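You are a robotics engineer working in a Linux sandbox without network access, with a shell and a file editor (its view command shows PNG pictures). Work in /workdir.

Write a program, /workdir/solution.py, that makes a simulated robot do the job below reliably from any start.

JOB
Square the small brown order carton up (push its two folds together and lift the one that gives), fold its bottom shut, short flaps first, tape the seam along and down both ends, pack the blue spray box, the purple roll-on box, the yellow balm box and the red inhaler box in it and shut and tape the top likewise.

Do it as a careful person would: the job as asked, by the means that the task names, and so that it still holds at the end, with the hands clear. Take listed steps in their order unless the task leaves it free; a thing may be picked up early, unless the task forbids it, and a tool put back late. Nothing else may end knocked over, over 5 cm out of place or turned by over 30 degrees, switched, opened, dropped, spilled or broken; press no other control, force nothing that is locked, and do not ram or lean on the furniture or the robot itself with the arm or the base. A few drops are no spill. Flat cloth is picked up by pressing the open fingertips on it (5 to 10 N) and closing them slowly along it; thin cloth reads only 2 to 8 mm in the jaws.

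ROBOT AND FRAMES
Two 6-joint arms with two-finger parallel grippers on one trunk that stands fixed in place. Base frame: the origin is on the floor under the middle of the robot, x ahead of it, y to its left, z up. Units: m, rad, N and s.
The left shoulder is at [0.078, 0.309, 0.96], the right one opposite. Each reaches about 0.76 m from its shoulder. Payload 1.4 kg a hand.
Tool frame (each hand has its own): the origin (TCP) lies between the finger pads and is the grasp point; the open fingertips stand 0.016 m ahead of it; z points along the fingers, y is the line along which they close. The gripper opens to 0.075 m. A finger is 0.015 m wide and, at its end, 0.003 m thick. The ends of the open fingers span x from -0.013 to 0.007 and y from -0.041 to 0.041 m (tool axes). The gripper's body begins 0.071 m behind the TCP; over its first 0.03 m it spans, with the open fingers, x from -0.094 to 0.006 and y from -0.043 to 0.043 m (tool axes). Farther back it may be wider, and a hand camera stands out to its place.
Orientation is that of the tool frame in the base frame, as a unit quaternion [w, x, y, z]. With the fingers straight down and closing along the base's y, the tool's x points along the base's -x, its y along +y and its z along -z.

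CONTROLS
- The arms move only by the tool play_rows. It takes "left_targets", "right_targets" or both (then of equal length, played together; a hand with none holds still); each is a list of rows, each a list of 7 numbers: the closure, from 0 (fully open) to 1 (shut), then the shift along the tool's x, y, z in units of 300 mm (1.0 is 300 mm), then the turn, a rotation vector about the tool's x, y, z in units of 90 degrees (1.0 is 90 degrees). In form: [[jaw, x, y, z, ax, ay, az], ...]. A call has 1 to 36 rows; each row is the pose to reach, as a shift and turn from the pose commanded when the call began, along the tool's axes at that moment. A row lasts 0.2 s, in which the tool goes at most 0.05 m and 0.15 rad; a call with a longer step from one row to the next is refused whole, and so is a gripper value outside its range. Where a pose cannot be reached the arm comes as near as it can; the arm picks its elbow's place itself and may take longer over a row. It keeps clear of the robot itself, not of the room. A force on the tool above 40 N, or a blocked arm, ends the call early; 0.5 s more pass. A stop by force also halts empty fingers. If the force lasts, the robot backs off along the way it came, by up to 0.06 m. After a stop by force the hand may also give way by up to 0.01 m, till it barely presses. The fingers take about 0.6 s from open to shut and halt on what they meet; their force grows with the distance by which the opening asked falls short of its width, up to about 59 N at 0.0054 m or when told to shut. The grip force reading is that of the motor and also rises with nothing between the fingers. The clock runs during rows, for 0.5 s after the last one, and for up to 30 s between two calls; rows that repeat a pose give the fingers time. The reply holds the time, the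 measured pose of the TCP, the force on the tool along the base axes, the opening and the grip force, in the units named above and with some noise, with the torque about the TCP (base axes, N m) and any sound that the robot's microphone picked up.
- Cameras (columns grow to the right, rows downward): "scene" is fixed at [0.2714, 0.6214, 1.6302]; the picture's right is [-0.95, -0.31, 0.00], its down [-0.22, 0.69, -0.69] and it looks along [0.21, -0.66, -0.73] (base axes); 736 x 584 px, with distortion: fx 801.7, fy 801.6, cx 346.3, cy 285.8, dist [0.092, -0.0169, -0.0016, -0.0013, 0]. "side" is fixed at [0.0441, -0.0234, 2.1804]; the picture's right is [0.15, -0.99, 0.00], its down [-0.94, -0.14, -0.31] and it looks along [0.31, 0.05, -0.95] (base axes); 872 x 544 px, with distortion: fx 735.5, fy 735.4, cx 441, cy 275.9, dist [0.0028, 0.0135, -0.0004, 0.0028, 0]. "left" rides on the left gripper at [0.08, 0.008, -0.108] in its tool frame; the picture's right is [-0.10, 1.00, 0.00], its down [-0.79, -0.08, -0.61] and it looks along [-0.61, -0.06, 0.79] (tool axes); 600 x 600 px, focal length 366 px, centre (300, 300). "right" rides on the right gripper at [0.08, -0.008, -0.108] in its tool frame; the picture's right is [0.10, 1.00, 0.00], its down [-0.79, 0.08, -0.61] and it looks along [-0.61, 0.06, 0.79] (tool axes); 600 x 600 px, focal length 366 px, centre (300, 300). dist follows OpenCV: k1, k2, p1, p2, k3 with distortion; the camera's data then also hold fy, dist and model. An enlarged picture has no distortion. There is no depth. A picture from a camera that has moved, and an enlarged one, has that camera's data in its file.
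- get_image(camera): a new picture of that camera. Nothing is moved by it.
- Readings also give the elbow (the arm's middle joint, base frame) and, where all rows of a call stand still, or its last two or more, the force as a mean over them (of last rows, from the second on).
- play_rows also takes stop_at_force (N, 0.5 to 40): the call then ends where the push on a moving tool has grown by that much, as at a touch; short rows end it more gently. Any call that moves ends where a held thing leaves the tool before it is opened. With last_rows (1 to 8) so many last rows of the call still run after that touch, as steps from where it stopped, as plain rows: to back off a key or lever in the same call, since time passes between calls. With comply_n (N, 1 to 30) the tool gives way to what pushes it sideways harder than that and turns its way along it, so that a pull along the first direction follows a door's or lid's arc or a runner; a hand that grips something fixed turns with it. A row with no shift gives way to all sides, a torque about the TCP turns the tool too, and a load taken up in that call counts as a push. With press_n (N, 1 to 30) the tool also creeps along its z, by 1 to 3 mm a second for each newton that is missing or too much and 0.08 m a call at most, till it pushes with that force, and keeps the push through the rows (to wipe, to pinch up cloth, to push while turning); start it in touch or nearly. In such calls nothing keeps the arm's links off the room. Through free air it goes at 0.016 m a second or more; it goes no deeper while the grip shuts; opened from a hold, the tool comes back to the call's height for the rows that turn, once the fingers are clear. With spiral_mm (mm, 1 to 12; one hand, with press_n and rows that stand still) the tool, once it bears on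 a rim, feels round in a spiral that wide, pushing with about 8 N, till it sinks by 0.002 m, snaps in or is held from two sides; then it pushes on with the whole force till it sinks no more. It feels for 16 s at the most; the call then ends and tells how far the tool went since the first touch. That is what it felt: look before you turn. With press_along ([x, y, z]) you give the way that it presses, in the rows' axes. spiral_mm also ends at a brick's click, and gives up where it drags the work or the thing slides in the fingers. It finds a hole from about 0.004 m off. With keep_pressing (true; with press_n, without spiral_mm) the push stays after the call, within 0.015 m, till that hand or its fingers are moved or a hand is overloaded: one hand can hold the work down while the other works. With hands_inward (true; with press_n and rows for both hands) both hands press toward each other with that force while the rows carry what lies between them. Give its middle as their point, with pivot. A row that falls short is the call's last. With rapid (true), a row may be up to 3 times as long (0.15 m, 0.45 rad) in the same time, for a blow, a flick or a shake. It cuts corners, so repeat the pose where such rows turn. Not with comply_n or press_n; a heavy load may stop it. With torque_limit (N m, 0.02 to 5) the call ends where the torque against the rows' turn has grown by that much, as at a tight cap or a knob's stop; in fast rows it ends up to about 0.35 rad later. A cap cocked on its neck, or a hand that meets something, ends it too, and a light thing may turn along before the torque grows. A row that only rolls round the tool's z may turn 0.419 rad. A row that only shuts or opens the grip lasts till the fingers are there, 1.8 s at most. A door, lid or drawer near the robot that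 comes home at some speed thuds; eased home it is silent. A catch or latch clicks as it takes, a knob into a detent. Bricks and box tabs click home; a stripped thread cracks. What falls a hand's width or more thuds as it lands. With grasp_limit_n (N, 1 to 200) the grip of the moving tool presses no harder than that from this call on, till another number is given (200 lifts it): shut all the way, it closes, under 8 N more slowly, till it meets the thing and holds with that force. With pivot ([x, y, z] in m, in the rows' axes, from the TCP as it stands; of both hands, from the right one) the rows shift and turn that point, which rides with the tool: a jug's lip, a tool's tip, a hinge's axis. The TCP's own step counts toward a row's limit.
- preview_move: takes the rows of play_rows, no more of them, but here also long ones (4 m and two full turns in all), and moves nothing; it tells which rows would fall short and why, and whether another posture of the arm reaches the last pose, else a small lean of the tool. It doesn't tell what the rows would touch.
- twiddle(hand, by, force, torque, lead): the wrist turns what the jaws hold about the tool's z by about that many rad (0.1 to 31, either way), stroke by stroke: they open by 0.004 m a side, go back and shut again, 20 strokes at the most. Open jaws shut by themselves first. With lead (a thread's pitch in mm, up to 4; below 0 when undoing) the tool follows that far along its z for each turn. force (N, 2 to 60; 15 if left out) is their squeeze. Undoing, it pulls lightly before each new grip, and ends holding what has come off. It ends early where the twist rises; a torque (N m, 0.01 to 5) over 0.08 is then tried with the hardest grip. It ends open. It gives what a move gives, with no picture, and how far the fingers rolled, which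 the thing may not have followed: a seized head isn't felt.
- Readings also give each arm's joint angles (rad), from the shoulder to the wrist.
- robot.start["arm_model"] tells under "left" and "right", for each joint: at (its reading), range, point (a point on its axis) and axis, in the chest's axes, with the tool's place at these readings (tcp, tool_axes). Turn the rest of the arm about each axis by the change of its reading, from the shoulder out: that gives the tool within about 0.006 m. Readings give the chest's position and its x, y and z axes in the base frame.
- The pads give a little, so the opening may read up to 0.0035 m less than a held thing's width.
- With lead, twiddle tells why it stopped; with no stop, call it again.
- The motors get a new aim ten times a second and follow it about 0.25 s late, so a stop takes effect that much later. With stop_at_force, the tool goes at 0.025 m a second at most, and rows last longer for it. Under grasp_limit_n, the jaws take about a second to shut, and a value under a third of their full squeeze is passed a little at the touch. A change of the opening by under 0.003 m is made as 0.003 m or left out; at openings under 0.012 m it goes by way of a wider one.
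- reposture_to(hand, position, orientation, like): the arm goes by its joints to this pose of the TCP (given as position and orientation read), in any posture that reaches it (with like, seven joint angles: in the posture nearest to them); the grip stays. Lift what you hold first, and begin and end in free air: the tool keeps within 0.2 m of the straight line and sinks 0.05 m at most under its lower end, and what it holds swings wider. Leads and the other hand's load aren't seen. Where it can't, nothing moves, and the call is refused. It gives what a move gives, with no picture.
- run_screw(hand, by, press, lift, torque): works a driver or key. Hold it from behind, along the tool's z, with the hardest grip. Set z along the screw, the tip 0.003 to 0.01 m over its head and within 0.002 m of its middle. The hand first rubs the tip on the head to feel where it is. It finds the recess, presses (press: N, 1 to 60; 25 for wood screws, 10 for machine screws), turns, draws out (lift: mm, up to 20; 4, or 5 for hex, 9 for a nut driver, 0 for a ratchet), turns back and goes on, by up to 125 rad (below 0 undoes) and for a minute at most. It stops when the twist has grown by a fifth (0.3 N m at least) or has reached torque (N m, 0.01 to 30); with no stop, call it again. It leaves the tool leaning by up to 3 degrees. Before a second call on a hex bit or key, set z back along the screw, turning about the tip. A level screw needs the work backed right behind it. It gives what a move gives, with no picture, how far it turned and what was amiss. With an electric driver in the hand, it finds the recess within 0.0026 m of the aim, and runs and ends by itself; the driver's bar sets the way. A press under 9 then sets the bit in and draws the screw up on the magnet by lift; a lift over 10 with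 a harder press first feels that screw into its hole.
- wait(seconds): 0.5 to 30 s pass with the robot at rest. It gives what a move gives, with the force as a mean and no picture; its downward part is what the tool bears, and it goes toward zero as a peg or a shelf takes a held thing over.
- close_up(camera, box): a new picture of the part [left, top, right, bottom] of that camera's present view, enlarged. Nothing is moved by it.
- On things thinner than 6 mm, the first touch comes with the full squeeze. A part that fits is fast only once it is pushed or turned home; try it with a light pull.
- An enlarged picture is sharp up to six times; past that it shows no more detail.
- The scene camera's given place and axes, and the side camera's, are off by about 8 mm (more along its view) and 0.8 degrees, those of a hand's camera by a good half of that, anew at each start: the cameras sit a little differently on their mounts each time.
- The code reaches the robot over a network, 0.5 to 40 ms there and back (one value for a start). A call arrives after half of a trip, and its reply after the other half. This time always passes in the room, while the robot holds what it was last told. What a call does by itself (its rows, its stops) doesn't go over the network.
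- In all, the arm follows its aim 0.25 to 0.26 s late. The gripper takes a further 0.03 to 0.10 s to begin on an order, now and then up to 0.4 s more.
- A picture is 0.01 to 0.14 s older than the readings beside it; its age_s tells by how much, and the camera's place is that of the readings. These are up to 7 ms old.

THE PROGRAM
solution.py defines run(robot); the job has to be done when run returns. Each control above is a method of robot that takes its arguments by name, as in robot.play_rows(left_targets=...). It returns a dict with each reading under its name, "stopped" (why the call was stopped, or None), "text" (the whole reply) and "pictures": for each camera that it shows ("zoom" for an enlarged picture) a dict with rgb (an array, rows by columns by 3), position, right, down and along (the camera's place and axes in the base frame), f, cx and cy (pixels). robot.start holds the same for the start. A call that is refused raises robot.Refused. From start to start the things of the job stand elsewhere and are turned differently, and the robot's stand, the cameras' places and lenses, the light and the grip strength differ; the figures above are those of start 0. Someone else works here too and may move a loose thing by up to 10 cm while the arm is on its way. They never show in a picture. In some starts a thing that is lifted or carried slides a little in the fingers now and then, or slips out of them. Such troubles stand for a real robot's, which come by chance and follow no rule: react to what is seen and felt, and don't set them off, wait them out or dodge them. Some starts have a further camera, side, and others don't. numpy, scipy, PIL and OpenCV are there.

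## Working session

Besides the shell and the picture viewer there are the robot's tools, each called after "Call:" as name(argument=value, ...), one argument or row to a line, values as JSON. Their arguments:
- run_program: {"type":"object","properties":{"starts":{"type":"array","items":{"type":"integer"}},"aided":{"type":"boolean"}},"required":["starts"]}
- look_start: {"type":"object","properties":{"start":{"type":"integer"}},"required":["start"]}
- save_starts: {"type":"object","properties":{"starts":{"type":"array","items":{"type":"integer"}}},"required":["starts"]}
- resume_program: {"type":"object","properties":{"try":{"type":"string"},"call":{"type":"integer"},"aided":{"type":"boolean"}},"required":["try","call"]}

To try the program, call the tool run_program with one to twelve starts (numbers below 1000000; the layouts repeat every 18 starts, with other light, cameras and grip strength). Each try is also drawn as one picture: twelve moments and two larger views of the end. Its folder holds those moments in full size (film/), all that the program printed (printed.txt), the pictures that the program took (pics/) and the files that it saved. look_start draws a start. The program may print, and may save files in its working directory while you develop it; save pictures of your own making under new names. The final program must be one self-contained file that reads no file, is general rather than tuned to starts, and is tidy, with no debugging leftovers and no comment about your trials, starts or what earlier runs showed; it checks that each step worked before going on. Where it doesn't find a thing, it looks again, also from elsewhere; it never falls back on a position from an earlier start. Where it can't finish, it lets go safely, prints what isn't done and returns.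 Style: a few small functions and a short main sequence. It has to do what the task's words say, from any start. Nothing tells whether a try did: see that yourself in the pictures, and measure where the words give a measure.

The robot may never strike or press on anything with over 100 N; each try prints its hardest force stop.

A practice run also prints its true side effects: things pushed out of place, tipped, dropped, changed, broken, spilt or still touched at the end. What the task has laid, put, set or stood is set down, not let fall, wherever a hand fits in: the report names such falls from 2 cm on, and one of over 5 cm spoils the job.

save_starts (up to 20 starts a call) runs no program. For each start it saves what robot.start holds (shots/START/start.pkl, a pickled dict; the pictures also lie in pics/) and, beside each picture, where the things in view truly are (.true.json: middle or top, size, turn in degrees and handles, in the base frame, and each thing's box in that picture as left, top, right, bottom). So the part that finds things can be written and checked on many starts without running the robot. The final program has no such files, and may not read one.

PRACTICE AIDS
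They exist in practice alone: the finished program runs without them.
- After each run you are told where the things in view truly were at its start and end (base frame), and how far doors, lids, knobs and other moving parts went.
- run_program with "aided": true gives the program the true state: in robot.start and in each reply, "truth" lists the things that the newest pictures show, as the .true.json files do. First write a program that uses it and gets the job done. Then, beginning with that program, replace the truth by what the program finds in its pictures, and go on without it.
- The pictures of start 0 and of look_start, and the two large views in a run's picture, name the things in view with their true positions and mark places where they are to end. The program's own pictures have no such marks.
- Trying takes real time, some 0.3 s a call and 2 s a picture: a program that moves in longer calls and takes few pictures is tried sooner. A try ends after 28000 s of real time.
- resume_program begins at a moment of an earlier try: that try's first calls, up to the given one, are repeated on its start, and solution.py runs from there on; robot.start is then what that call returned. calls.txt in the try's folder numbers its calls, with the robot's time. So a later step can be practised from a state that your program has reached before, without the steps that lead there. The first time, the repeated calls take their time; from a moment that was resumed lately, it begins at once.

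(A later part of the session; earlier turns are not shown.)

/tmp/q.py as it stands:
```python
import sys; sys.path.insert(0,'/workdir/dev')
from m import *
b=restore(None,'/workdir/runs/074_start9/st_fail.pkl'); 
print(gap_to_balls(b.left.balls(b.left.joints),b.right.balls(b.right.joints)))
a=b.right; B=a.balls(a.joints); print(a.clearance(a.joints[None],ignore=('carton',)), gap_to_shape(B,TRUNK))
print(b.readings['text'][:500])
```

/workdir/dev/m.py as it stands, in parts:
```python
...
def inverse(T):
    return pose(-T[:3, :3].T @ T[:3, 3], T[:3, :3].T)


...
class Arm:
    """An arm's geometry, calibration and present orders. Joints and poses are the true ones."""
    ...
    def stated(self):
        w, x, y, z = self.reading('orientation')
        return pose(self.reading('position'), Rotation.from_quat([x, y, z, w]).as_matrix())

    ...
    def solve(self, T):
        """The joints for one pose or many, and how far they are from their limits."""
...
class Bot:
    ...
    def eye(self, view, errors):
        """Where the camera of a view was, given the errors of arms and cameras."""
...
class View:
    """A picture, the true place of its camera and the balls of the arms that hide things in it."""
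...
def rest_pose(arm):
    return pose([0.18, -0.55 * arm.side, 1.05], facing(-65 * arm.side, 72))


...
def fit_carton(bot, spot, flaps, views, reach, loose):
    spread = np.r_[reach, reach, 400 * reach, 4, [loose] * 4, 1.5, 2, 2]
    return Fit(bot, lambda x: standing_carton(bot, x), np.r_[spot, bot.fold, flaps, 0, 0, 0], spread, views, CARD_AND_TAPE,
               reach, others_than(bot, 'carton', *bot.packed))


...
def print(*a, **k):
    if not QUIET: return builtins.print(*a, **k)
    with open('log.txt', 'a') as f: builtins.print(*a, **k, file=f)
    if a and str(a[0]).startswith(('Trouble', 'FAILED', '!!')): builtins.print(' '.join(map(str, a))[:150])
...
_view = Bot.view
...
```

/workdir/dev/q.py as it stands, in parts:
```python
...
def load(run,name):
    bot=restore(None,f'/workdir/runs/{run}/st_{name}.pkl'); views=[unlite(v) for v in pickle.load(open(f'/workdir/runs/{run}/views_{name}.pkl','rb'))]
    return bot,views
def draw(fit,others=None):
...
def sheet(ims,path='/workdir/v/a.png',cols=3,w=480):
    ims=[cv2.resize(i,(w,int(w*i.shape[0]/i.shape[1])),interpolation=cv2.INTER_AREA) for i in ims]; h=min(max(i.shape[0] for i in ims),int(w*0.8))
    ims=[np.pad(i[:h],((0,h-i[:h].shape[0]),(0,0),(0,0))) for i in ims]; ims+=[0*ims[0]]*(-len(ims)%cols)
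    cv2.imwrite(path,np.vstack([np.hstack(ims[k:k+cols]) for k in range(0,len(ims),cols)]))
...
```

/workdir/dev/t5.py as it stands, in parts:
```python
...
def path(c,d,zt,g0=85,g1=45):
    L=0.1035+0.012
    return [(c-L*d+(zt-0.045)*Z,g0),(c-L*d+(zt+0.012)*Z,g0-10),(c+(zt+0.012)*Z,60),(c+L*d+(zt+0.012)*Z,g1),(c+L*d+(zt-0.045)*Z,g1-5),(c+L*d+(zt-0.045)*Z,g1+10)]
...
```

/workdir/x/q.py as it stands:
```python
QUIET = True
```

Call:
run_program(
  starts=[21,28,12,14,15,17],
  aided=true,
)

```text
start 21: the program ran to its end; ended at 1664 s after 1065 calls; force stops 0; side effects: none; picture: runs/133_start21/film.png
truly, at the start (base frame, m): small brown order carton middle [0.395, -0.147, 0.742], turned -108.0 degrees; blue spray box middle [0.285, 0.301, 0.757], turned 43.0 degrees; small brown order carton inside top [0.35, -0.133, 0.818], turned -108.0 degrees; purple roll-on box middle [0.448, 0.285, 0.757], turned -118.0 degrees; yellow balm box middle [0.401, 0.141, 0.757], turned 2.0 degrees; red inhaler box middle [0.385, 0.06, 0.781], turned 4.0 degrees; small brown order carton left bottom flap middle [0.319, -0.097, 0.748], turned to 0.0 degrees (shut 90.0, open 0.0); small brown order carton front bottom flap middle [0.308, -0.12, 0.742], turned to 0.0 degrees (shut 90.0, open 0.0); small brown order carton left wall middle [0.403, -0.124, 0.748], turned to 2.0 degrees (shut 90.0, open 0.0); small brown order carton back bottom flap middle [0.262, -0.262, 0.751], turned to 0.0 degrees (shut 90.0, open 0.0); small brown order carton right bottom flap middle [0.258, -0.287, 0.744], turned to -0.0 degrees (shut 90.0, open 0.0); small brown order carton back wall middle [0.349, -0.29, 0.751], turned to 178.0 degrees (shut 90.0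, open 0.0); small brown order carton right wall middle [0.342, -0.314, 0.744], turned to 2.0 degrees (shut 90.0, open 0.0); small brown order carton left top flap middle [0.486, -0.15, 0.748], turned to 0.0 degrees (shut 90.0, open 0.0); small brown order carton front top flap middle [0.482, -0.175, 0.742], turned to 0.0 degrees (shut 90.0, open 0.0); small brown order carton back top flap middle [0.436, -0.318, 0.751], turned to 0.0 degrees (shut 90.0, open 0.0)
truly, at the end (base frame, m): small brown order carton middle [0.475, -0.109, 0.795], turned -47.0 degrees; blue spray box middle [0.371, -0.105, 0.788], turned 44.0 degrees; small brown order carton inside top [0.419, -0.161, 0.748], turned -47.0 degrees; purple roll-on box middle [0.397, -0.135, 0.788], turned -137.0 degrees; yellow balm box middle [0.475, -0.217, 0.788], turned 44.0 degrees; red inhaler box middle [0.446, -0.187, 0.788], turned 43.0 degrees; red tape gun middle [0.446, -0.525, 0.769], turned 10.0 degrees
truly, parts that move: small brown order carton left bottom flap turns from 90 (shut) to 0 (open) degrees: 0 at the start, 0 to 89.8 on the way, 89.7 at the end; small brown order carton front bottom flap turns from 90 (shut) to 0 (open) degrees: 0 at the start, 0 to 90.1 on the way, 90 at the end; small brown order carton left wall turns from 90 (shut) to 0 (open) degrees: 2 at the start, 2 to 87.5 on the way, 87.5 at the end; small brown order carton back bottom flap turns from 90 (shut) to 0 (open) degrees: 0 at the start, 0 to 90 on the way, 90 at the end; small brown order carton right bottom flap turns from 90 (shut) to 0 (open) degrees: -0 at the start, -0 to 89.8 on the way, 89.7 at the end; small brown order carton back wall turns from 90 (shut) to 0 (open) degrees: 178 at the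 start, 92.5 to 178 on the way, 92.5 at the end; small brown order carton right wall turns from 90 (shut) to 0 (open) degrees: 2 at the start, 2 to 87.5 on the way, 87.5 at the end; small brown order carton left top flap turns from 90 (shut) to 0 (open) degrees: 0 at the start, -0.9 to 100.2 on the way, 90 at the end

start 28: the program ran to its end; ended at 1840 s after 1199 calls; force stops 0; side effects: none; picture: runs/133_start28/film.png
truly, at the start (base frame, m): small brown order carton middle [0.51, -0.115, 0.742], turned -90.0 degrees; blue spray box middle [0.453, 0.321, 0.757], turned -58.0 degrees; small brown order carton inside top [0.463, -0.115, 0.818], turned -90.0 degrees; purple roll-on box middle [0.479, 0.197, 0.781], turned 0.0 degrees; yellow balm box middle [0.475, 0.129, 0.781], turned 0.0 degrees; red inhaler box middle [0.588, 0.113, 0.757], turned -105.0 degrees; small brown order carton left bottom flap middle [0.423, -0.09, 0.748], turned to 0.0 degrees (shut 90.0, open 0.0); small brown order carton front bottom flap middle [0.419, -0.115, 0.742], turned to 0.0 degrees (shut 90.0, open 0.0); small brown order carton back bottom flap middle [0.419, -0.265, 0.751], turned to 0.0 degrees (shut 90.0, open 0.0); small brown order carton left wall middle [0.51, -0.09, 0.748], turned to 2.0 degrees (shut 90.0, open 0.0); small brown order carton back wall middle [0.51, -0.265, 0.751], turned to 178.0 degrees (shut 90.0, open 0.0); small brown order carton left top flap middle [0.597, -0.09, 0.748], turned to 0.0 degrees (shut 90.0, open 0.0); small brown order carton front top flap middle [0.601, -0.115, 0.742], turned to 0.0 degrees (shut 90.0, open 0.0); small brown order carton back top flap middle [0.601, -0.265, 0.751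], turned to 0.0 degrees (shut 90.0, open 0.0)
truly, at the end (base frame, m): small brown order carton middle [0.475, -0.127, 0.795], turned -48.0 degrees; blue spray box middle [0.395, -0.153, 0.788], turned 41.0 degrees; purple roll-on box middle [0.471, -0.234, 0.788], turned 41.0 degrees; yellow balm box middle [0.369, -0.119, 0.788], turned 42.0 degrees; red inhaler box middle [0.442, -0.204, 0.788], turned -138.0 degrees; small brown order carton back wall middle [0.362, -0.232, 0.795], turned to 91.4 degrees (shut 90.0, open 0.0)
truly, parts that move: small brown order carton left bottom flap turns from 90 (shut) to 0 (open) degrees: 0 at the start, 0 to 89.7 on the way, 89.7 at the end; small brown order carton front bottom flap turns from 90 (shut) to 0 (open) degrees: 0 at the start, 0 to 90 on the way, 90 at the end; small brown order carton back bottom flap turns from 90 (shut) to 0 (open) degrees: 0 at the start, 0 to 90 on the way, 90 at the end; small brown order carton left wall turns from 90 (shut) to 0 (open) degrees: 2 at the start, 2 to 88.6 on the way, 88.6 at the end; small brown order carton back wall turns from 90 (shut) to 0 (open) degrees: 178 at the start, 91.4 to 178 on the way, 91.4 at the end; small brown order carton left top flap turns from 90 (shut) to 0 (open) degrees: 0 at the start, -0.1 to 100.3 on the way, 90 at the end; small brown order carton front top flap turns from 90 (shut) to 0 (open) degrees: 0 at the start, -1.8 to 90.3 on the way, 90.3 at the end; small brown order carton back top flap turns from 90 (shut) to 0 (open) degrees: 0 at the start, -12.9 to 90.3 on the way, 90 at the end
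!! call 938 shut_and_tape:2389 fold_flaps:2159 press_far_flap:2110 roll_long_flap:2079 approach:1892 track_carton:1883
Trouble: the carton is not as it should be

start 12: the program ran to its end; ended at 1684 s after 1092 calls; force stops 0; side effects: none; picture: runs/133_start12/film.png
truly, at the start (base frame, m): small brown order carton middle [0.46, -0.215, 0.742], turned -90.0 degrees; blue spray box middle [0.418, 0.183, 0.757], turned 173.0 degrees; small brown order carton inside top [0.413, -0.215, 0.818], turned -90.0 degrees; purple roll-on box middle [0.429, 0.097, 0.781], turned 0.0 degrees; yellow balm box middle [0.393, -0.017, 0.757], turned 7.0 degrees; red inhaler box middle [0.441, -0.085, 0.781], turned 180.0 degrees; small brown order carton left bottom flap middle [0.373, -0.19, 0.748], turned to 0.0 degrees (shut 90.0, open 0.0); small brown order carton front bottom flap middle [0.369, -0.215, 0.742], turned to 0.0 degrees (shut 90.0, open 0.0); small brown order carton back bottom flap middle [0.369, -0.365, 0.751], turned to 0.0 degrees (shut 90.0, open 0.0); small brown order carton left wall middle [0.46, -0.19, 0.748], turned to 2.0 degrees (shut 90.0, open 0.0); small brown order carton right bottom flap middle [0.373, -0.39, 0.744], turned to -0.0 degrees (shut 90.0, open 0.0); small brown order carton back wall middle [0.46, -0.365, 0.751], turned to 178.0 degrees (shut 90.0, open 0.0); small brown order carton right wall middle [0.46, -0.39, 0.744], turned to 2.0 degrees (shut 90.0, open 0.0); small brown order carton left top flap middle [0.547, -0.19, 0.748], turned to 0.0 degrees (shut 90.0, open 0.0); small brown order carton front top flap middle [0.551, -0.215, 0.742], turned to 0.0 degrees (shut 90.0, open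 0.0); small brown order carton back top flap middle [0.551, -0.365, 0.751], turned to 0.0 degrees (shut 90.0, open 0.0)
truly, at the end (base frame, m): small brown order carton middle [0.481, -0.129, 0.795], turned -49.0 degrees; red tape gun middle [0.5, -0.622, 0.769], turned 10.0 degrees; small brown order carton back wall middle [0.365, -0.229, 0.795], turned to 90.3 degrees (shut 90.0, open 0.0)
truly, parts that move: small brown order carton left bottom flap turns from 90 (shut) to 0 (open) degrees: 0 at the start, 0 to 89.7 on the way, 89.7 at the end; small brown order carton front bottom flap turns from 90 (shut) to 0 (open) degrees: 0 at the start, 0 to 90 on the way, 90 at the end; small brown order carton back bottom flap turns from 90 (shut) to 0 (open) degrees: 0 at the start, 0 to 90 on the way, 90 at the end; small brown order carton left wall turns from 90 (shut) to 0 (open) degrees: 2 at the start, 2 to 89.7 on the way, 89.7 at the end; small brown order carton right bottom flap turns from 90 (shut) to 0 (open) degrees: -0 at the start, -0 to 89.7 on the way, 89.7 at the end; small brown order carton back wall turns from 90 (shut) to 0 (open) degrees: 178 at the start, 90.3 to 178 on the way, 90.3 at the end; small brown order carton right wall turns from 90 (shut) to 0 (open) degrees: 2 at the start, 2 to 89.7 on the way, 89.7 at the end; small brown order carton left top flap turns from 90 (shut) to 0 (open) degrees: 0 at the start, -0.9 to 100.3 on the way, 90 at the end

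start 14: the program ran to its end; ended at 1651 s after 1046 calls; force stops 0; side effects: none; picture: runs/133_start14/film.png
truly, at the start (base frame, m): small brown order carton middle [0.452, -0.16, 0.742], turned -78.0 degrees; blue spray box middle [0.51, 0.282, 0.757], turned -6.0 degrees; small brown order carton inside top [0.406, -0.17, 0.818], turned -78.0 degrees; purple roll-on box middle [0.473, 0.191, 0.781], turned 0.0 degrees; yellow balm box middle [0.436, 0.109, 0.781], turned 1.0 degrees; red inhaler box middle [0.375, 0.018, 0.757], turned 11.0 degrees; small brown order carton left bottom flap middle [0.362, -0.154, 0.748], turned to 0.0 degrees (shut 90.0, open 0.0); small brown order carton front bottom flap middle [0.363, -0.179, 0.742], turned to 0.0 degrees (shut 90.0, open 0.0); small brown order carton left wall middle [0.447, -0.135, 0.748], turned to 2.0 degrees (shut 90.0, open 0.0); small brown order carton back bottom flap middle [0.395, -0.326, 0.751], turned to 0.0 degrees (shut 90.0, open 0.0); small brown order carton left top flap middle [0.533, -0.117, 0.748], turned to 0.0 degrees (shut 90.0, open 0.0); small brown order carton front top flap middle [0.542, -0.141, 0.742], turned to 0.0 degrees (shut 90.0, open 0.0); small brown order carton right bottom flap middle [0.404, -0.349, 0.744], turned to -0.0 degrees (shut 90.0, open 0.0); small brown order carton back wall middle [0.484, -0.306, 0.751], turned to 178.0 degrees (shut 90.0, open 0.0); small brown order carton right wall middle [0.489, -0.331, 0.744], turned to 2.0 degrees (shut 90.0, open 0.0); brown gift tray middle [0.55, 0.45, 0.755], turned -90.0 degrees
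truly, at the end (base frame, m): small brown order carton middle [0.47, -0.114, 0.795], turned -48.0 degrees; blue spray box middle [0.44, -0.193, 0.788], turned -139.0 degrees; red tape gun middle [0.496, -0.571, 0.769], turned 10.0 degrees
truly, parts that move: small brown order carton left bottom flap turns from 90 (shut) to 0 (open) degrees: 0 at the start, 0 to 111 on the way, 89.7 at the end; small brown order carton front bottom flap turns from 90 (shut) to 0 (open) degrees: 0 at the start, 0 to 90.3 on the way, 90 at the end; small brown order carton left wall turns from 90 (shut) to 0 (open) degrees: 2 at the start, 2 to 135 on the way, 89.7 at the end; small brown order carton back bottom flap turns from 90 (shut) to 0 (open) degrees: 0 at the start, -2.2 to 90.3 on the way, 90 at the end; small brown order carton left top flap turns from 90 (shut) to 0 (open) degrees: 0 at the start, -0.7 to 100.3 on the way, 90 at the end; small brown order carton front top flap turns from 90 (shut) to 0 (open) degrees: 0 at the start, -2 to 90.3 on the way, 90.3 at the end; small brown order carton right bottom flap turns from 90 (shut) to 0 (open) degrees: -0 at the start, -0 to 98.9 on the way, 89.7 at the end; small brown order carton back wall turns from 90 (shut) to 0 (open) degrees: 178 at the start, 45 to 178 on the way, 90.3 at the end

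start 15: the program ran to its end; ended at 1692 s after 1056 calls; force stops 0; side effects: none; picture: runs/133_start15/film.png
truly, at the start (base frame, m): small brown order carton middle [0.499, -0.149, 0.742], turned -83.0 degrees; blue spray box middle [0.504, 0.266, 0.781], turned 4.0 degrees; small brown order carton inside top [0.452, -0.155, 0.818], turned -83.0 degrees; purple roll-on box middle [0.468, 0.199, 0.781], turned -11.0 degrees; yellow balm box middle [0.475, 0.129, 0.781], turned 0.0 degrees; red inhaler box middle [0.444, 0.056, 0.757], turned 171.0 degrees; small brown order carton left bottom flap middle [0.409, -0.135, 0.748], turned to 0.0 degrees (shut 90.0, open 0.0); small brown order carton front bottom flap middle [0.408, -0.161, 0.742], turned to 0.0 degrees (shut 90.0, open 0.0); small brown order carton left wall middle [0.496, -0.124, 0.748], turned to 2.0 degrees (shut 90.0, open 0.0); small brown order carton back bottom flap middle [0.427, -0.309, 0.751], turned to 0.0 degrees (shut 90.0, open 0.0); small brown order carton right bottom flap middle [0.434, -0.334, 0.744], turned to -0.0 degrees (shut 90.0, open 0.0); small brown order carton back wall middle [0.517, -0.298, 0.751], turned to 178.0 degrees (shut 90.0, open 0.0); small brown order carton left top flap middle [0.582, -0.113, 0.748], turned to 0.0 degrees (shut 90.0, open 0.0); small brown order carton right wall middle [0.521, -0.323, 0.744], turned to 2.0 degrees (shut 90.0, open 0.0); small brown order carton front top flap middle [0.589, -0.138, 0.742], turned to 0.0 degrees (shut 90.0, open 0.0); small brown order carton back top flap middle [0.608, -0.287, 0.751], turned to 0.0 degrees (shut 90.0, open 0.0)
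truly, at the end (base frame, m): small brown order carton middle [0.492, -0.112, 0.795], turned -49.0 degrees; blue spray box middle [0.49, -0.224, 0.788], turned 43.0 degrees; purple roll-on box middle [0.389, -0.107, 0.788], turned 40.0 degrees; yellow balm box middle [0.416, -0.139, 0.788], turned 41.0 degrees; red inhaler box middle [0.462, -0.195, 0.788], turned 41.0 degrees
truly, parts that move: small brown order carton left bottom flap turns from 90 (shut) to 0 (open) degrees: 0 at the start, 0 to 103.9 on the way, 89.7 at the end; small brown order carton front bottom flap turns from 90 (shut) to 0 (open) degrees: 0 at the start, -1 to 90.3 on the way, 90 at the end; small brown order carton left wall turns from 90 (shut) to 0 (open) degrees: 2 at the start, 2 to 135 on the way, 89 at the end; small brown order carton back bottom flap turns from 90 (shut) to 0 (open) degrees: 0 at the start, -2.3 to 90.3 on the way, 90 at the end; small brown order carton right bottom flap turns from 90 (shut) to 0 (open) degrees: -0 at the start, -0 to 98.5 on the way, 89.7 at the end; small brown order carton back wall turns from 90 (shut) to 0 (open) degrees: 178 at the start, 45 to 178 on the way, 91 at the end; small brown order carton left top flap turns from 90 (shut) to 0 (open) degrees: 0 at the start, 0 to 100.3 on the way, 90 at the end; small brown order carton right wall turns from 90 (shut) to 0 (open) degrees: 2 at the start, 2 to 135 on the way, 89 at the end

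start 17: the program ran to its end; ended at 1760 s after 1106 calls; force stops 0; side effects: none; picture: runs/133_start17/film.png
truly, at the start (base frame, m): small brown order carton middle [0.46, -0.165, 0.742], turned -90.0 degrees; blue spray box middle [0.423, 0.226, 0.757], turned 174.0 degrees; small brown order carton inside top [0.413, -0.165, 0.818], turned -90.0 degrees; purple roll-on box middle [0.534, 0.061, 0.757], turned -93.0 degrees; yellow balm box middle [0.425, 0.079, 0.781], turned 0.0 degrees; red inhaler box middle [0.404, -0.004, 0.757], turned -1.0 degrees; small brown order carton left bottom flap middle [0.373, -0.14, 0.748], turned to 0.0 degrees (shut 90.0, open 0.0); small brown order carton front bottom flap middle [0.369, -0.165, 0.742], turned to 0.0 degrees (shut 90.0, open 0.0); small brown order carton back bottom flap middle [0.369, -0.315, 0.751], turned to 0.0 degrees (shut 90.0, open 0.0); small brown order carton left wall middle [0.46, -0.14, 0.748], turned to 2.0 degrees (shut 90.0, open 0.0); small brown order carton right bottom flap middle [0.373, -0.34, 0.744], turned to -0.0 degrees (shut 90.0, open 0.0); small brown order carton back wall middle [0.46, -0.315, 0.751], turned to 178.0 degrees (shut 90.0, open 0.0); small brown order carton right wall middle [0.46, -0.34, 0.744], turned to 2.0 degrees (shut 90.0, open 0.0); small brown order carton left top flap middle [0.547, -0.14, 0.748], turned to 0.0 degrees (shut 90.0, open 0.0); small brown order carton front top flap middle [0.551, -0.165, 0.742], turned to 0.0 degrees (shut 90.0, open 0.0); small brown order carton back top flap middle [0.551, -0.315, 0.751], turned to 0.0 degrees (shut 90.0, open 0.0)
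truly, at the end (base frame, m): small brown order carton middle [0.47, -0.112, 0.795], turned -49.0 degrees; blue spray box middle [0.439, -0.192, 0.788], turned 41.0 degrees; small brown order carton inside top [0.412, -0.163, 0.748], turned -49.0 degrees; purple roll-on box middle [0.468, -0.224, 0.788], turned -138.0 degrees; yellow balm box middle [0.391, -0.137, 0.788], turned 41.0 degrees; red inhaler box middle [0.363, -0.106, 0.788], turned -136.0 degrees; red tape gun middle [0.498, -0.571, 0.769], turned 10.0 degrees
truly, parts that move: small brown order carton left bottom flap turns from 90 (shut) to 0 (open) degrees: 0 at the start, 0 to 111 on the way, 89.7 at the end; small brown order carton front bottom flap turns from 90 (shut) to 0 (open) degrees: 0 at the start, -0.9 to 90.3 on the way, 90 at the end; small brown order carton back bottom flap turns from 90 (shut) to 0 (open) degrees: 0 at the start, -1.9 to 90.3 on the way, 90 at the end; small brown order carton left wall turns from 90 (shut) to 0 (open) degrees: 2 at the start, 2 to 135 on the way, 87.5 at the end; small brown order carton right bottom flap turns from 90 (shut) to 0 (open) degrees: -0 at the start, -0 to 97.8 on the way, 89.7 at the end; small brown order carton back wall turns from 90 (shut) to 0 (open) degrees: 178 at the start, 45 to 178 on the way, 92.5 at the end; small brown order carton right wall turns from 90 (shut) to 0 (open) degrees: 2 at the start, 2 to 135 on the way, 87.5 at the end; small brown order carton left top flap turns from 90 (shut) to 0 (open) degrees: 0 at the start, -0.2 to 100.2 on the way, 90 at the end
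```

```bash
cd /workdir && for s in 21 28 12 14 15 17; do echo "-- $s: $(grep -c '^== [0-9]' runs/133_start$s/log.txt) steps"; grep -E " tape [0-9]|NOTE" runs/133_start$s/log.txt | cut -c1-150; done; grep -n "!!" -B4 -A8 runs/133_start28/log.txt | cut -c1-200; cd dev; python3 - <<'EOF'
from q import *
bot,views=load('133_start28','c938')
print([(v.n,v.camera) for v in views], bot.flaps)
n=1+len(bot.fixed)
fit=fit_carton(bot,bot.places['carton'],bot.flaps,views[-n:],0.015,10); print(fit.quality,fit.support,fit.doubt,fit.x)
sheet(draw(fit),cols=3,w=500)
EOF
```

```text
-- 21: 11 steps
   NOTE 567 ['heard: snap']
  583 tape 4 [24 23 25 29 29 28 28 22 23 36 34]
   NOTE 1015 ['heard: snap']
  1031 tape 4 [30 28 28 28 28 30 31 20 18 32 30]
-- 28: 11 steps
   NOTE 566 ['heard: snap']
  582 tape 4 [33 32 32 32 41 31 31 17 17 36 35]
   NOTE 1150 ['heard: snap']
  1166 tape 4 [33 32 33 33 34 34 34 22 21 36 35]
-- 12: 11 steps
   NOTE 591 ['heard: snap']
  611 tape 4 [33 33 34 35 35 34 32 29 27 30 30]
   NOTE 1039 ['heard: snap']
  1059 tape 4 [29 30 30 30 30 29 30 27 26 34 31]
-- 14: 11 steps
   NOTE 538 ['heard: snap']
  554 tape 4 [29 30 30 29 30 29 30 21 21 29 28]
   NOTE 997 ['heard: snap']
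  1013 tape 4 [31 30 31 30 30 30 30 24 23 30 29]
-- 15: 11 steps
   NOTE 553 ['heard: snap']
  569 tape 4 [26 26 28 28 29 30 31 19 21 28 26]
   NOTE 1002 ['heard: snap']
  1024 tape 8 [30 32 32 33 32 32 33 27 26 31 30]
-- 17: 11 steps
   NOTE 613 ['heard: snap']
  629 tape 4 [31 28 26 27 27 29 30 11 10 25 24]
   NOTE 1057 ['heard: snap']
  1073 tape 4 [31 31 31 31 33 50 29 23 22 29 30]
64-  891 carton [  0.439  -0.162 132.261] fold 91 [10. -1.  0. -1.] err [1. 1. 0.]  90 bbf90 fbf90 lbf90 lw88 rw88 q 0.72 [45, 73, 124]
65-  896 carton [  0.439  -0.162 132.286] fold 91 [16. -1.  0. -1.] err [1. 1. 0.]  90 bbf90 fbf90 lbf90 lw88 rw88 q 0.69 [31, 76, 121]
66-  911 carton [  0.436  -0.165 134.109] fold 91 [25. -2.  0. -0.] err [1. 0. 0.]  90 bbf90 fbf90 ftf3 lbf90 lw88 rw88 q 0.69 [33, 89, 130]
67-  917 carton [  0.437  -0.164 134.852] fold 91 [15. -1. -0. -0.] err [1. 1. 1.]  90 bbf90 ftf3 lbf90 lw88 rbf90 rw88 q 0.73 [39, 52, 78, 139]
68:!! call 938 shut_and_tape:2389 fold_flaps:2159 press_far_flap:2110 roll_long_flap:2079 approach:1892 track_carton:1883
69-Trouble: the carton is not as it should be
70-  958 found carton [  0.395  -0.14  110.875]  fold 91 [3. 1. 0. 1.] T [0.466, -0.112, 0.795] yaw -69.0 tilt 90 
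71-  964 gun at [ 0.433 -0.545 32.238] err [1. 0. 0.] (0.77, 192, 0.7, 0.9, 0.3) (0.77, 192, 0.6, 0.9, 0.3)
72-  969 carton [  0.395  -0.14  110.658] fold 92 [ 3.  1. -0.  1.] err [ 0.  1. -0.]  90 bbf90 fbf90 ftf3 lbf90 lw88 rbf90 rw88 q 0.93 [104, 77, 116]
73-  982 carton [  0.42   -0.177 129.543] fold 91 [ 0. -2.  0.  0.] err [ 1.  1. -0.]  90 bbf90 fbf90 lbf90 lw88 rbf90 rw88 q 0.88 [63, 80, 147]
74-  987 carton [  0.42   -0.177 129.522] fold 91 [ 0. -2.  0.  0.] err [ 1.  1. -0.]  90 bbf90 fbf90 lbf90 lw88 rbf90 rw88 q 0.90 [63, 83, 145]
75-  1002 carton [  0.422  -0.177 130.153] fold 91 [ 0. -2.  0.  1.] err [1. 0. 0.]  90 bbf90 fbf90 lbf90 lw88 rbf90 rw88 q 0.88 [63, 71, 160]
76-  1008 carton [  0.422  -0.177 130.196] fold 91 [1. 1. 0. 1.] err [1. 0. 0.]  90 bbf90 fbf90 lbf90 lw88 rbf90 rw88 q 0.83 [47, 90, 79, 153]
[(915, 'right'), (916, 'scene'), (917, 'side'), (936, 'left'), (937, 'scene'), (938, 'side')] [14.883 95.    -0.249 95.   ]
0.3361581920903955 119 [ 0.001  0.001  0.18   1.107  1.295 10.     0.301 10.     1.5    2.     2.   ] [  0.432  -0.148 129.598  91.813  13.318  95.     -3.224  95.      0.      0.      0.   ]
```

View /workdir/v/a.png

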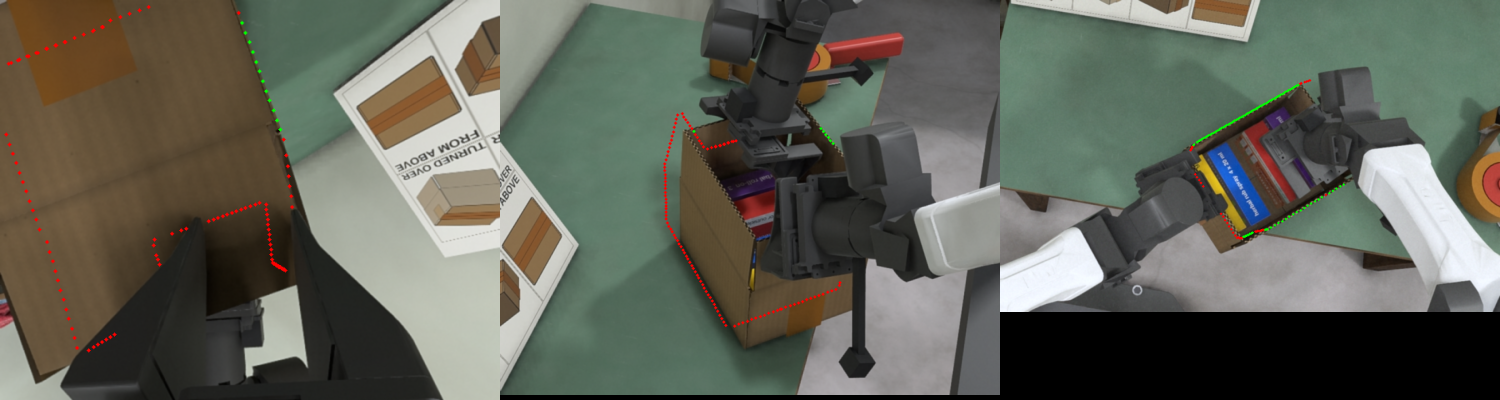

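```bash
cd /workdir && sed -n 52,64p runs/133_start28/log.txt | cut -c1-170; sed -n '917,937p' runs/133_start28/calls.txt | awk '{printf "%s:%s ",$1,$2}'; cd dev; python3 - <<'EOF'
from q import *
bot,views=load('133_start28','c938')
fit=fit_carton(bot,np.array([0.437,-0.164,134.852]),np.array([15,0,0,0.]),views[:3],0.015,10); print(fit.quality,fit.support,fit.x)
fit2=fit_carton(bot,np.array([0.437,-0.164,134.852]),np.array([0,0,0,0.]),views[:3],0.015,10); print(fit2.quality,fit2.support,fit2.x)
sheet(draw(fit)+draw(fit2),cols=3,w=500)
EOF
```

```text
  725 carton [  0.434  -0.096 130.477] fold 91 [-1. -0. -0.  0.] err [ -2. 153.  42.]  0  q 0.81 [176, 107, 150]
== state c740 call 740 t=1185
  763 carry_box right blue [  0.398  -0.324 150.947]  15s
  780 carton [  0.434  -0.096 130.482] fold 91 [-1. -0.  0. -0.] err [ -2. 153.  42.]  0  q 0.80 [194, 91, 115]
== state c794 call 794 t=1258
  818 carry_box right red [  0.399  -0.323 151.202]  16s
  835 carton [  0.434  -0.096 130.473] fold 91 [-1. -0. -0.  0.] err [1. 0. 0.]  90 bbf90 lbf90 lw88 rbf90 rw88 q 0.78 [173, 97, 149]
== state c849 call 849 t=1332
== 9 pack the boxes: call 851 t=1334 real 203 cpu 23
  856 carton [  0.434  -0.096 130.515] fold 91 [-1. -2. -0. -0.] err [1. 0. 1.]  90 bbf90 fbf90 lbf90 lw88 rw88 q 0.87 [74, 80, 199]
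  871 carton [  0.439  -0.162 132.175] fold 91 [ 1. -1.  0. -1.] err [1. 1. 0.]  90 bbf90 fbf90 lbf90 lw88 rw88 q 0.87 [45, 81, 137]
  876 carton [  0.439  -0.162 132.105] fold 91 [ 1. -1.  0. -1.] err [1. 1. 0.]  90 bbf90 fbf90 lbf90 lw88 rw88 q 0.89 [115, 79, 134]
  891 carton [  0.439  -0.162 132.261] fold 91 [10. -1.  0. -1.] err [1. 1. 0.]  90 bbf90 fbf90 lbf90 lw88 rw88 q 0.72 [45, 73, 124]
917:1400.0 918:1401.8 919:1402.5 920:1403.3 921:1404.0 922:1405.5 923:1407.6 924:1409.9 925:1412.2 926:1414.7 927:1417.0 928:1419.4 929:1421.7 930:1424.0 931:1427.3 932:1429.0 933:1430.3 934:1431.6 935:1432.9 936:1432.9 937:1433.0 0.8032345013477089 298 [  0.436  -0.165 134.302  91.079   3.455  -0.639   0.466  -0.054   0.      0.      0.   ]
0.803763440860215 299 [  0.436  -0.165 134.284  91.097   3.419  -0.758   0.456  -0.067   0.      0.      0.   ]
```

View /workdir/v/a.png

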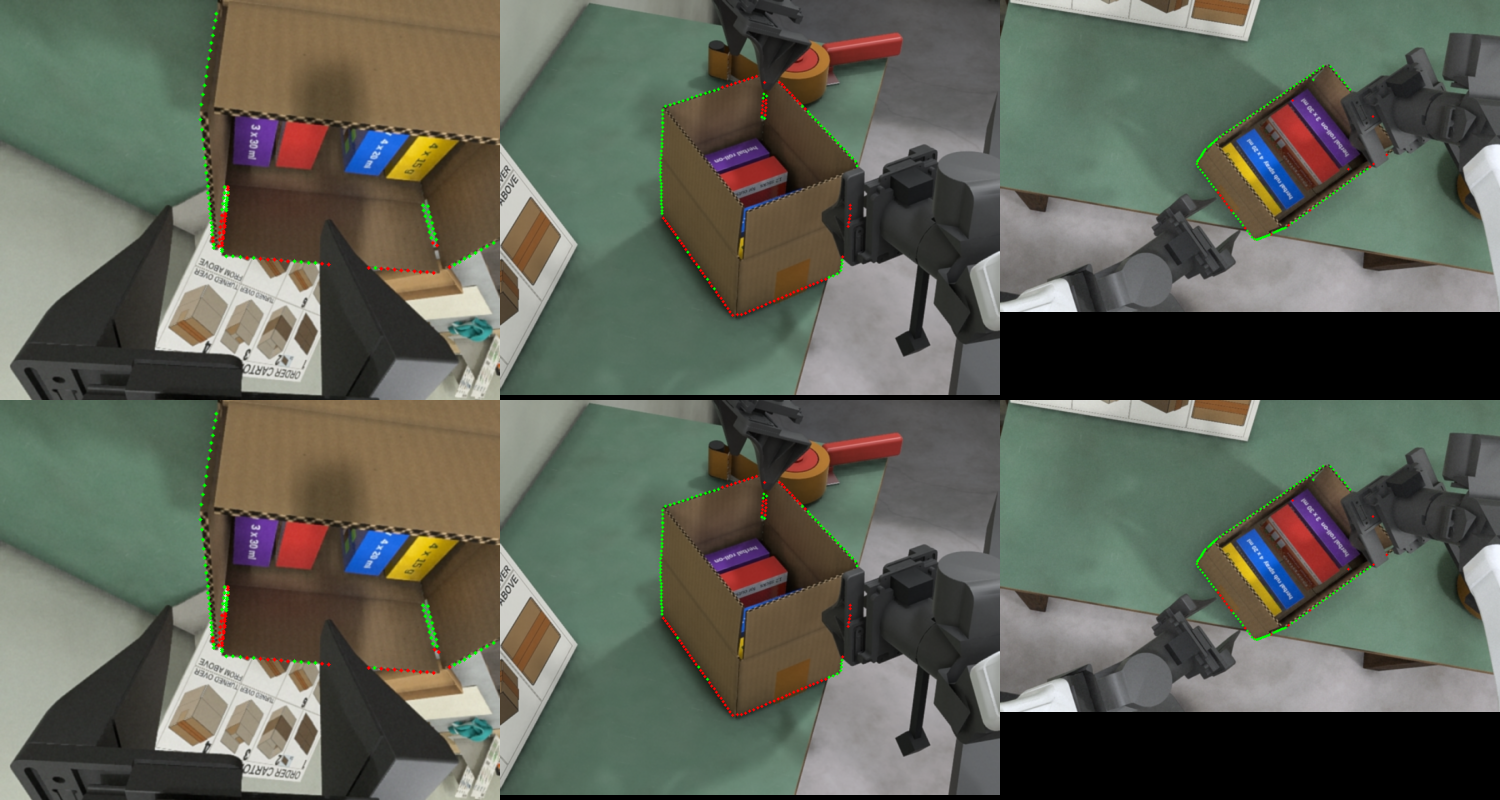

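```bash
cd /workdir && sed -n 1,205p src/p3_vision.py; ls runs/133_start28/pics | grep -E "^(869|874|889|894|909|914)_"
```

```text
# ---------------------------------------------------------------------------- seeing

# hue, half width of hue, least and most saturation, least brightness
COLOURS = {'brown': (32, 11, 0.24, 0.68, 0.12), 'orange': (31, 10, 0.53, 2, 0.2),
           'green': (140, 45, 0.13, 0.5, 0.1), 'white': (0, 200, -1, 0.17, 0.55),
           'blue': (217, 18, 0.3, 2, 0.15), 'purple': (272, 22, 0.25, 2, 0.12),
           'yellow': (53, 9, 0.42, 2, 0.2), 'red': (3, 13, 0.42, 2, 0.15), 'dark': (0, 200, -1, 0.2, -1)}


def ramp(value, low, high):
    return np.clip((value - low) / (high - low), 0, 1)


class View:
    """A picture, the true place of its camera and the balls of the arms that hide things in it."""

    def __init__(self, picture, camera=None, tint=1):
        axes = np.column_stack([picture['right'], picture['down'], picture['along']])
        self.place = self.stated = pose(picture['position'], Rotation.from_matrix(axes).as_matrix())
        self.focus = np.array([picture['f'], picture.get('fy', picture['f'])])
        self.centre = np.array([picture['cx'], picture['cy']]) - 0.5
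        self.distortion = picture.get('dist', np.zeros(5))
        self.rgb = cv2.GaussianBlur((picture['rgb'] / tint).astype(np.float32), (0, 0), 0.7)
        self.camera, self.masks = camera, {}

    def project(self, points, place=None):
        """Pixels of points; those that the camera cannot see land far outside the picture."""
        local = at(inverse(self.place if place is None else place), points)
        x, y = np.moveaxis(local[..., :2] / np.maximum(local[..., 2:], 1e-3), -1, 0)
        r = x * x + y * y
        k1, k2, p1, p2, k3 = self.distortion
        gain = np.where(r < 1.5, 1 + r * (k1 + r * (k2 + r * k3)), 10)
        return np.stack([x * gain + 2 * p1 * x * y + p2 * (r + 2 * x * x),
                         y * gain + 2 * p2 * x * y + p1 * (r + 2 * y * y)], -1) * self.focus + self.centre

    def shows(self, points, border=5):
        pixels, (rows, columns) = self.project(points), self.rgb.shape[:2]
        last_row = 0.72 * rows if self.camera in CAMERAS[:2] else rows
        inside = ((pixels > border) & (pixels < np.array([columns, last_row]) - border)).all(-1)
        local = at(inverse(self.place), points)
        distance = np.linalg.norm(local, axis=-1, keepdims=True)
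        centres, radii = self.blockers[:, :3], self.blockers[:, 3]
        along = local / distance @ centres.T
        hidden = ((centres ** 2).sum(1) - along ** 2 < radii ** 2) & (along > 0.05) & (along < distance)
        return inside & (local[..., 2] > 0.03) & ~hidden.any(-1)

    def mask(self, *colours):
        """How much each pixel has one of the colours, from 0 to 1."""
        if colours not in self.masks:
            hue, saturation, value = cv2.split(cv2.cvtColor(self.rgb / 255, cv2.COLOR_RGB2HSV))
            self.masks[colours] = np.max([
                ramp(np.abs(wrap(hue - middle)), width + 2, width - 2) * ramp(value, dim - 0.03, dim + 0.03)
                * ramp(saturation, low - 0.03, low + 0.03) * ramp(saturation, high + 0.03, high - 0.03)
                * (value < 0.3 if name == 'dark' else 1)
                for name in colours for middle, width, low, high, dim in [COLOURS[name]]], 0).astype(np.float32)
        return self.masks[colours]

    def sample(self, image, pixels):
        grid = pixels.reshape(len(pixels), -1, 2).astype(np.float32)
        found = cv2.remap(image, grid[..., 0], grid[..., 1], cv2.INTER_LINEAR, borderMode=cv2.BORDER_REPLICATE)
        return found.reshape(pixels.shape[:-1] + image.shape[2:])

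    def share(self, points, *colours):
        """The mean of a mask over those points that are in view, and how many they are."""
        points = points[self.shows(points)]
        return (self.sample(self.mask(*colours), self.project(points)).mean() if len(points) else 0), len(points)


def edge_points(halves, spacing):
    """Points along the edges of blocks: the block, the place in it and the edge's axis."""
    found = []
    for k, half in enumerate(halves):
        for axis, signs in itertools.product(range(3), itertools.product((-1, 1), repeat=2)):
            count = int(2 * half[axis] / spacing)
            if count > 1:
                points = np.tile(np.insert(signs, axis, 0) * half, (count, 1))
                points[:, axis] = np.linspace(-1, 1, count) * (half[axis] - spacing * 0.7)
                found.append(np.c_[np.full(count, k), points, np.full(count, axis)])
    found = np.concatenate(found)
    return found[:, 0].astype(int), found[:, 1:4], found[:, 4].astype(int)


def on_blocks(shape, block, local):
    return shape[0][block, :3, 3] + np.einsum('nij,nj->ni', shape[0][block, :3, :3], local)


def first_hit(shape, origin, rays):
    """Where each ray first meets the shape, in lengths of the ray; infinite where it misses."""
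    start = within(shape, origin)
    along = within(shape, origin + rays) - start + 1e-12
    a, b = (-shape[1] - start) / along, (shape[1] - start) / along
    near, far = np.minimum(a, b).max(-1), np.maximum(a, b).min(-1)
    return np.where((near < far) & (far > 0), near, np.inf).min(-1)


def outline(shape, view, place, others=None, spacing=0.006):
    """Points on a shape's silhouette: block, place in it, pixel and outward normal in the picture."""
    block, local, axis = edge_points(shape[1], spacing)
    points, eye = on_blocks(shape, block, local), place[:3, 3]
    keep = view.shows(at(view.place @ inverse(place), points))
    block, local, axis, points = block[keep], local[keep], axis[keep], points[keep]
    rays = points - eye
    normals = np.cross(shape[0][block, :3, axis], rays)
    normals /= np.linalg.norm(normals, axis=1, keepdims=True) + 1e-12
    normals *= np.sign(((points - shape[0][block, :3, 3]) * normals).sum(1, keepdims=True))
    pixel = np.linalg.norm(rays, axis=1, keepdims=True) / view.focus[0]
    keep = np.isinf(first_hit(shape, eye, rays + 0.0002 * normals))
    keep &= np.isinf(first_hit(shape, eye, rays + 3 * pixel * normals))
    if others is not None:
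        keep &= first_hit(others, eye, rays) > 1
    outward = normals[keep] @ place[:3, :2]
    outward /= np.linalg.norm(outward, axis=1, keepdims=True) + 1e-12
    return block[keep], local[keep], view.project(points[keep], place), outward


def seek_edges(view, pixels, outward, reach, colours, close):
    """How far out from each pixel the colours end (NaN where they do not), and whether a gripper is there.

    If the pixels are close to the edge already, the place where the table begins counts too.
    """
    if not len(pixels):
        return np.zeros(0), np.zeros(0, bool)
    span = np.arange(-reach - 4, reach + 4.1, 0.5)
    grid = pixels[:, None] + span[:, None] * outward[:, None]
    inner, rows = np.arange(8, len(span) - 8), np.arange(len(pixels))
    sums = np.cumsum([view.sample(view.mask(*colours), grid), -0.9 * close * view.sample(view.mask('green'), grid)], -1)
    drop = ((2 * sums[..., inner] - sums[..., inner - 7] - sums[..., inner + 7]) / 7).max(0)
    best = (drop * (1 - 0.4 * np.abs(span[inner]) / reach)).argmax(1)
    window = view.sample(view.rgb, grid[rows[:, None], inner[best][:, None] + np.arange(-7, 8)])
    inside, outside = window[:, :3].mean(1), window[:, -3:].mean(1)
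    contrast = inside - outside - 0.8 * (inside - outside).mean(1, keepdims=True)
    blend = np.einsum('nkc,nc->nk', window - outside[:, None], contrast)
    blend /= ((inside - outside) * contrast).sum(1, keepdims=True) + 1e-6
    gripper = (outside.max(1) < 75) & (np.ptp(outside, axis=1) < 0.17 * outside.max(1) + 3)
    offset = span[inner[best]] - 3.75 + np.clip(blend, -0.1, 1.1).sum(1) / 2
    return np.where((drop[rows, best] > 0.5) & ~gripper, offset, np.nan), gripper


class Fit:
    """Fits a model, which gives a shape for its parameters, to silhouettes in views.

    The parameters stay within about spread of guess. The calibration may change too, within its
    doubt and toward pull, and each view by its own noise. Afterwards quality is the share of the
    silhouette that lies on an edge, and support the number of such points.
    """

    def __init__(self, bot, model, guess, spread, views, colours, reach=0.02, others=None, pull=0):
        self.bot, self.model, self.views, self.guess = bot, model, views, np.array(guess, float)
        self.spread, self.shared = np.array(spread), slice(len(guess), len(guess) + len(bot.errors))
        prior = np.zeros(self.shared.stop + 6 * len(views))
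        x, prior[self.shared], self.links = prior.copy(), pull, []
        for k, view in enumerate(views):
            view.place = bot.eye(view, bot.errors)
            own = view.noise @ np.eye(6, 6 * len(views), 6 * k)
            self.links.append(block_diag(np.diag(self.spread), np.c_[view.rates @ bot.root, own]))
        for width in [reach * 0.6 ** k for k in range(12) if reach * 0.6 ** k > 0.003] + [0.002, 0.002]:
            self.match(x, width, colours, others)
            for _ in range(3):
                normal, slope = self.equations(x)
                x = x - np.linalg.solve(normal + np.eye(len(x)), slope + x - prior)
        self.x, self.places = self.unpack(x)
        self.shift, self.covariance = x[self.shared], np.linalg.inv(normal + np.eye(len(x)))
        apart = np.delete(np.delete(normal + np.eye(len(x)), self.shared, 0), self.shared, 1)
        self.doubt = np.sqrt(np.diag(np.linalg.inv(apart)))[:len(guess)] * self.spread
        self.support = sum(self.hits)
        self.quality = self.support / max(sum(self.totals), 1)

    def teach(self):
        self.bot.learn(self.shift, self.covariance[self.shared, self.shared])

    def unpack(self, x):
        return (self.guess + self.spread * x[:len(self.guess)],
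                [nudged(view.place, link[-6:] @ x) for view, link in zip(self.views, self.links)])

    def match(self, x, width, colours, others):
        parameters, places = self.unpack(x)
        shape, self.edges, self.totals = self.model(parameters), [], []
        for view, place in zip(self.views, places):
            block, local, pixels, outward = outline(shape, view, place, others)
            distance = np.linalg.norm(place[:3, 3] - shape[0][:, :3, 3].mean(0))
            reach = int(np.clip(width * view.focus[0] / distance, 3, 70))
            offset, hidden = seek_edges(view, pixels, outward, reach, colours, width < 0.005)
            ok = ~np.isnan(offset)
            self.edges.append((block[ok], local[ok], (pixels + offset[:, None] * outward)[ok], outward[ok] * 2 / reach))
            self.totals.append(int((~hidden).sum()))

    def misses(self, k, shape, place):
        block, local, pixels, outward = self.edges[k]
        return ((self.views[k].project(on_blocks(shape, block, local), place) - pixels) * outward).sum(1)

    def equations(self, x):
        parameters, places = self.unpack(x)
        shape, normal, slope, self.hits = self.model(parameters), 0, 0, []
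        shapes = [self.model(parameters + step) for step in 1e-5 * np.eye(len(parameters))]
        for k, (place, link) in enumerate(zip(places, self.links)):
            misses = self.misses(k, shape, place)
            changed = [self.misses(k, other, place) for other in shapes]
            changed += [self.misses(k, shape, nudged(place, step)) for step in 1e-5 * np.eye(6)]
            J = (changed - misses) / 1e-5
            weighted = J / (1 + 4 * misses ** 2)
            normal, slope = normal + link.T @ (weighted @ J.T) @ link, slope + link.T @ (weighted @ misses)
            self.hits.append(int((np.abs(misses) < 1).sum()))
        return normal, slope


889_right.json
889_right.png
894_zoom.json
894_zoom.png
```

```bash
cd /workdir && ls runs/133_start28/pics | grep png | sort -n | awk -F_ '$1>855 && $1<900' | tr '\n' ' '; sed -n '886,897p' runs/133_start28/calls.txt | tr '\n' ';'; ls runs/133_start28/pics | grep -c png; grep -cE "get_image|close_up" runs/133_start28/calls.txt
```

```text
871_right.png 872_zoom.png 873_zoom.png 876_right.png 877_zoom.png 878_zoom.png 889_right.png 890_zoom.png 891_zoom.png 892_right.png 893_zoom.png 894_zoom.png 886 1371.5 s play_rows;887 1372.5 s play_rows;888 1374.4 s play_rows;889 1374.4 s get_image;890 1374.4 s close_up;891 1374.5 s close_up;892 1375.6 s play_rows;893 1376.5 s play_rows;894 1376.5 s get_image;895 1376.5 s close_up;896 1376.6 s close_up;897 1377.9 s play_rows;315
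311
```

```bash
cd /workdir && cat >> dev/q.py <<'EOF'
import glob,json,os
def picture(bot,run,call):
    """the view that a run took at this call"""
    calls=[int(l.split()[0]) for l in open(f'/workdir/runs/{run}/calls.txt') if 'get_image' in l or 'close_up' in l]
    files=sorted(glob.glob(f'/workdir/runs/{run}/pics/*.png'),key=lambda p:int(os.path.basename(p).split('_')[0]))[-len(calls):]
    f=files[calls.index(call)]; d=json.load(open(f[:-3]+'json')); d['rgb']=cv2.imread(f)[...,::-1]; cam=f.split('_')[-1][:-4]
    if cam=='zoom': cam=min(bot.fixed,key=lambda n:np.linalg.norm(bot.fixed[n].stated[:3,3]-d['position']))
    else:
        a=getattr(bot,cam); own=Arm.__new__(Arm); vars(own).update(vars(a)); own.foot=np.eye(4)
        q=own.solve(View(d).stated@inverse(a.lens))[0]; bot.readings[cam+'_joint angles']=np.insert(q,2,0); a.lead=0*a.lead
    return m._view(bot,d,cam)
EOF
cd dev; python3 - <<'EOF'
from q import *
bot,_=load('133_start28','c938')
bot.readings['right_joint angles']=np.insert(bot.right.solve(rest_pose(bot.right))[0],2,0)
ims=[]
for c,f0 in ((889,1),(909,16)):
    views=[picture(bot,'133_start28',k) for k in (c,c+1,c+2)]
    for loose in (10,3):
        fit=fit_carton(bot,np.array([0.439,-0.162,132.1]),np.array([f0,0,0,0.]),views,0.015,loose); print(c,loose,fit.quality,fit.hits,fit.x)
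        if loose==10: ims+=draw(fit)
sheet(ims,cols=3,w=500)
EOF
```

```text
889 10 0.8786885245901639 [54, 84, 130] [  0.438  -0.162 132.304  91.304   1.401   0.      0.277  -0.923   0.      0.      0.   ]
889 3 0.8819672131147541 [55, 83, 131] [  0.438  -0.162 132.305  91.307   1.397   0.      0.27   -0.92    0.      0.      0.   ]
909 10 0.6920980926430518 [34, 88, 132] [  0.436  -0.165 134.104  91.019  22.787  -1.335   0.162  -0.435   0.      0.      0.   ]
909 3 0.6866485013623979 [32, 89, 131] [  0.436  -0.165 134.102  91.013  17.393  -1.254   0.143  -0.431   0.      0.      0.   ]
```

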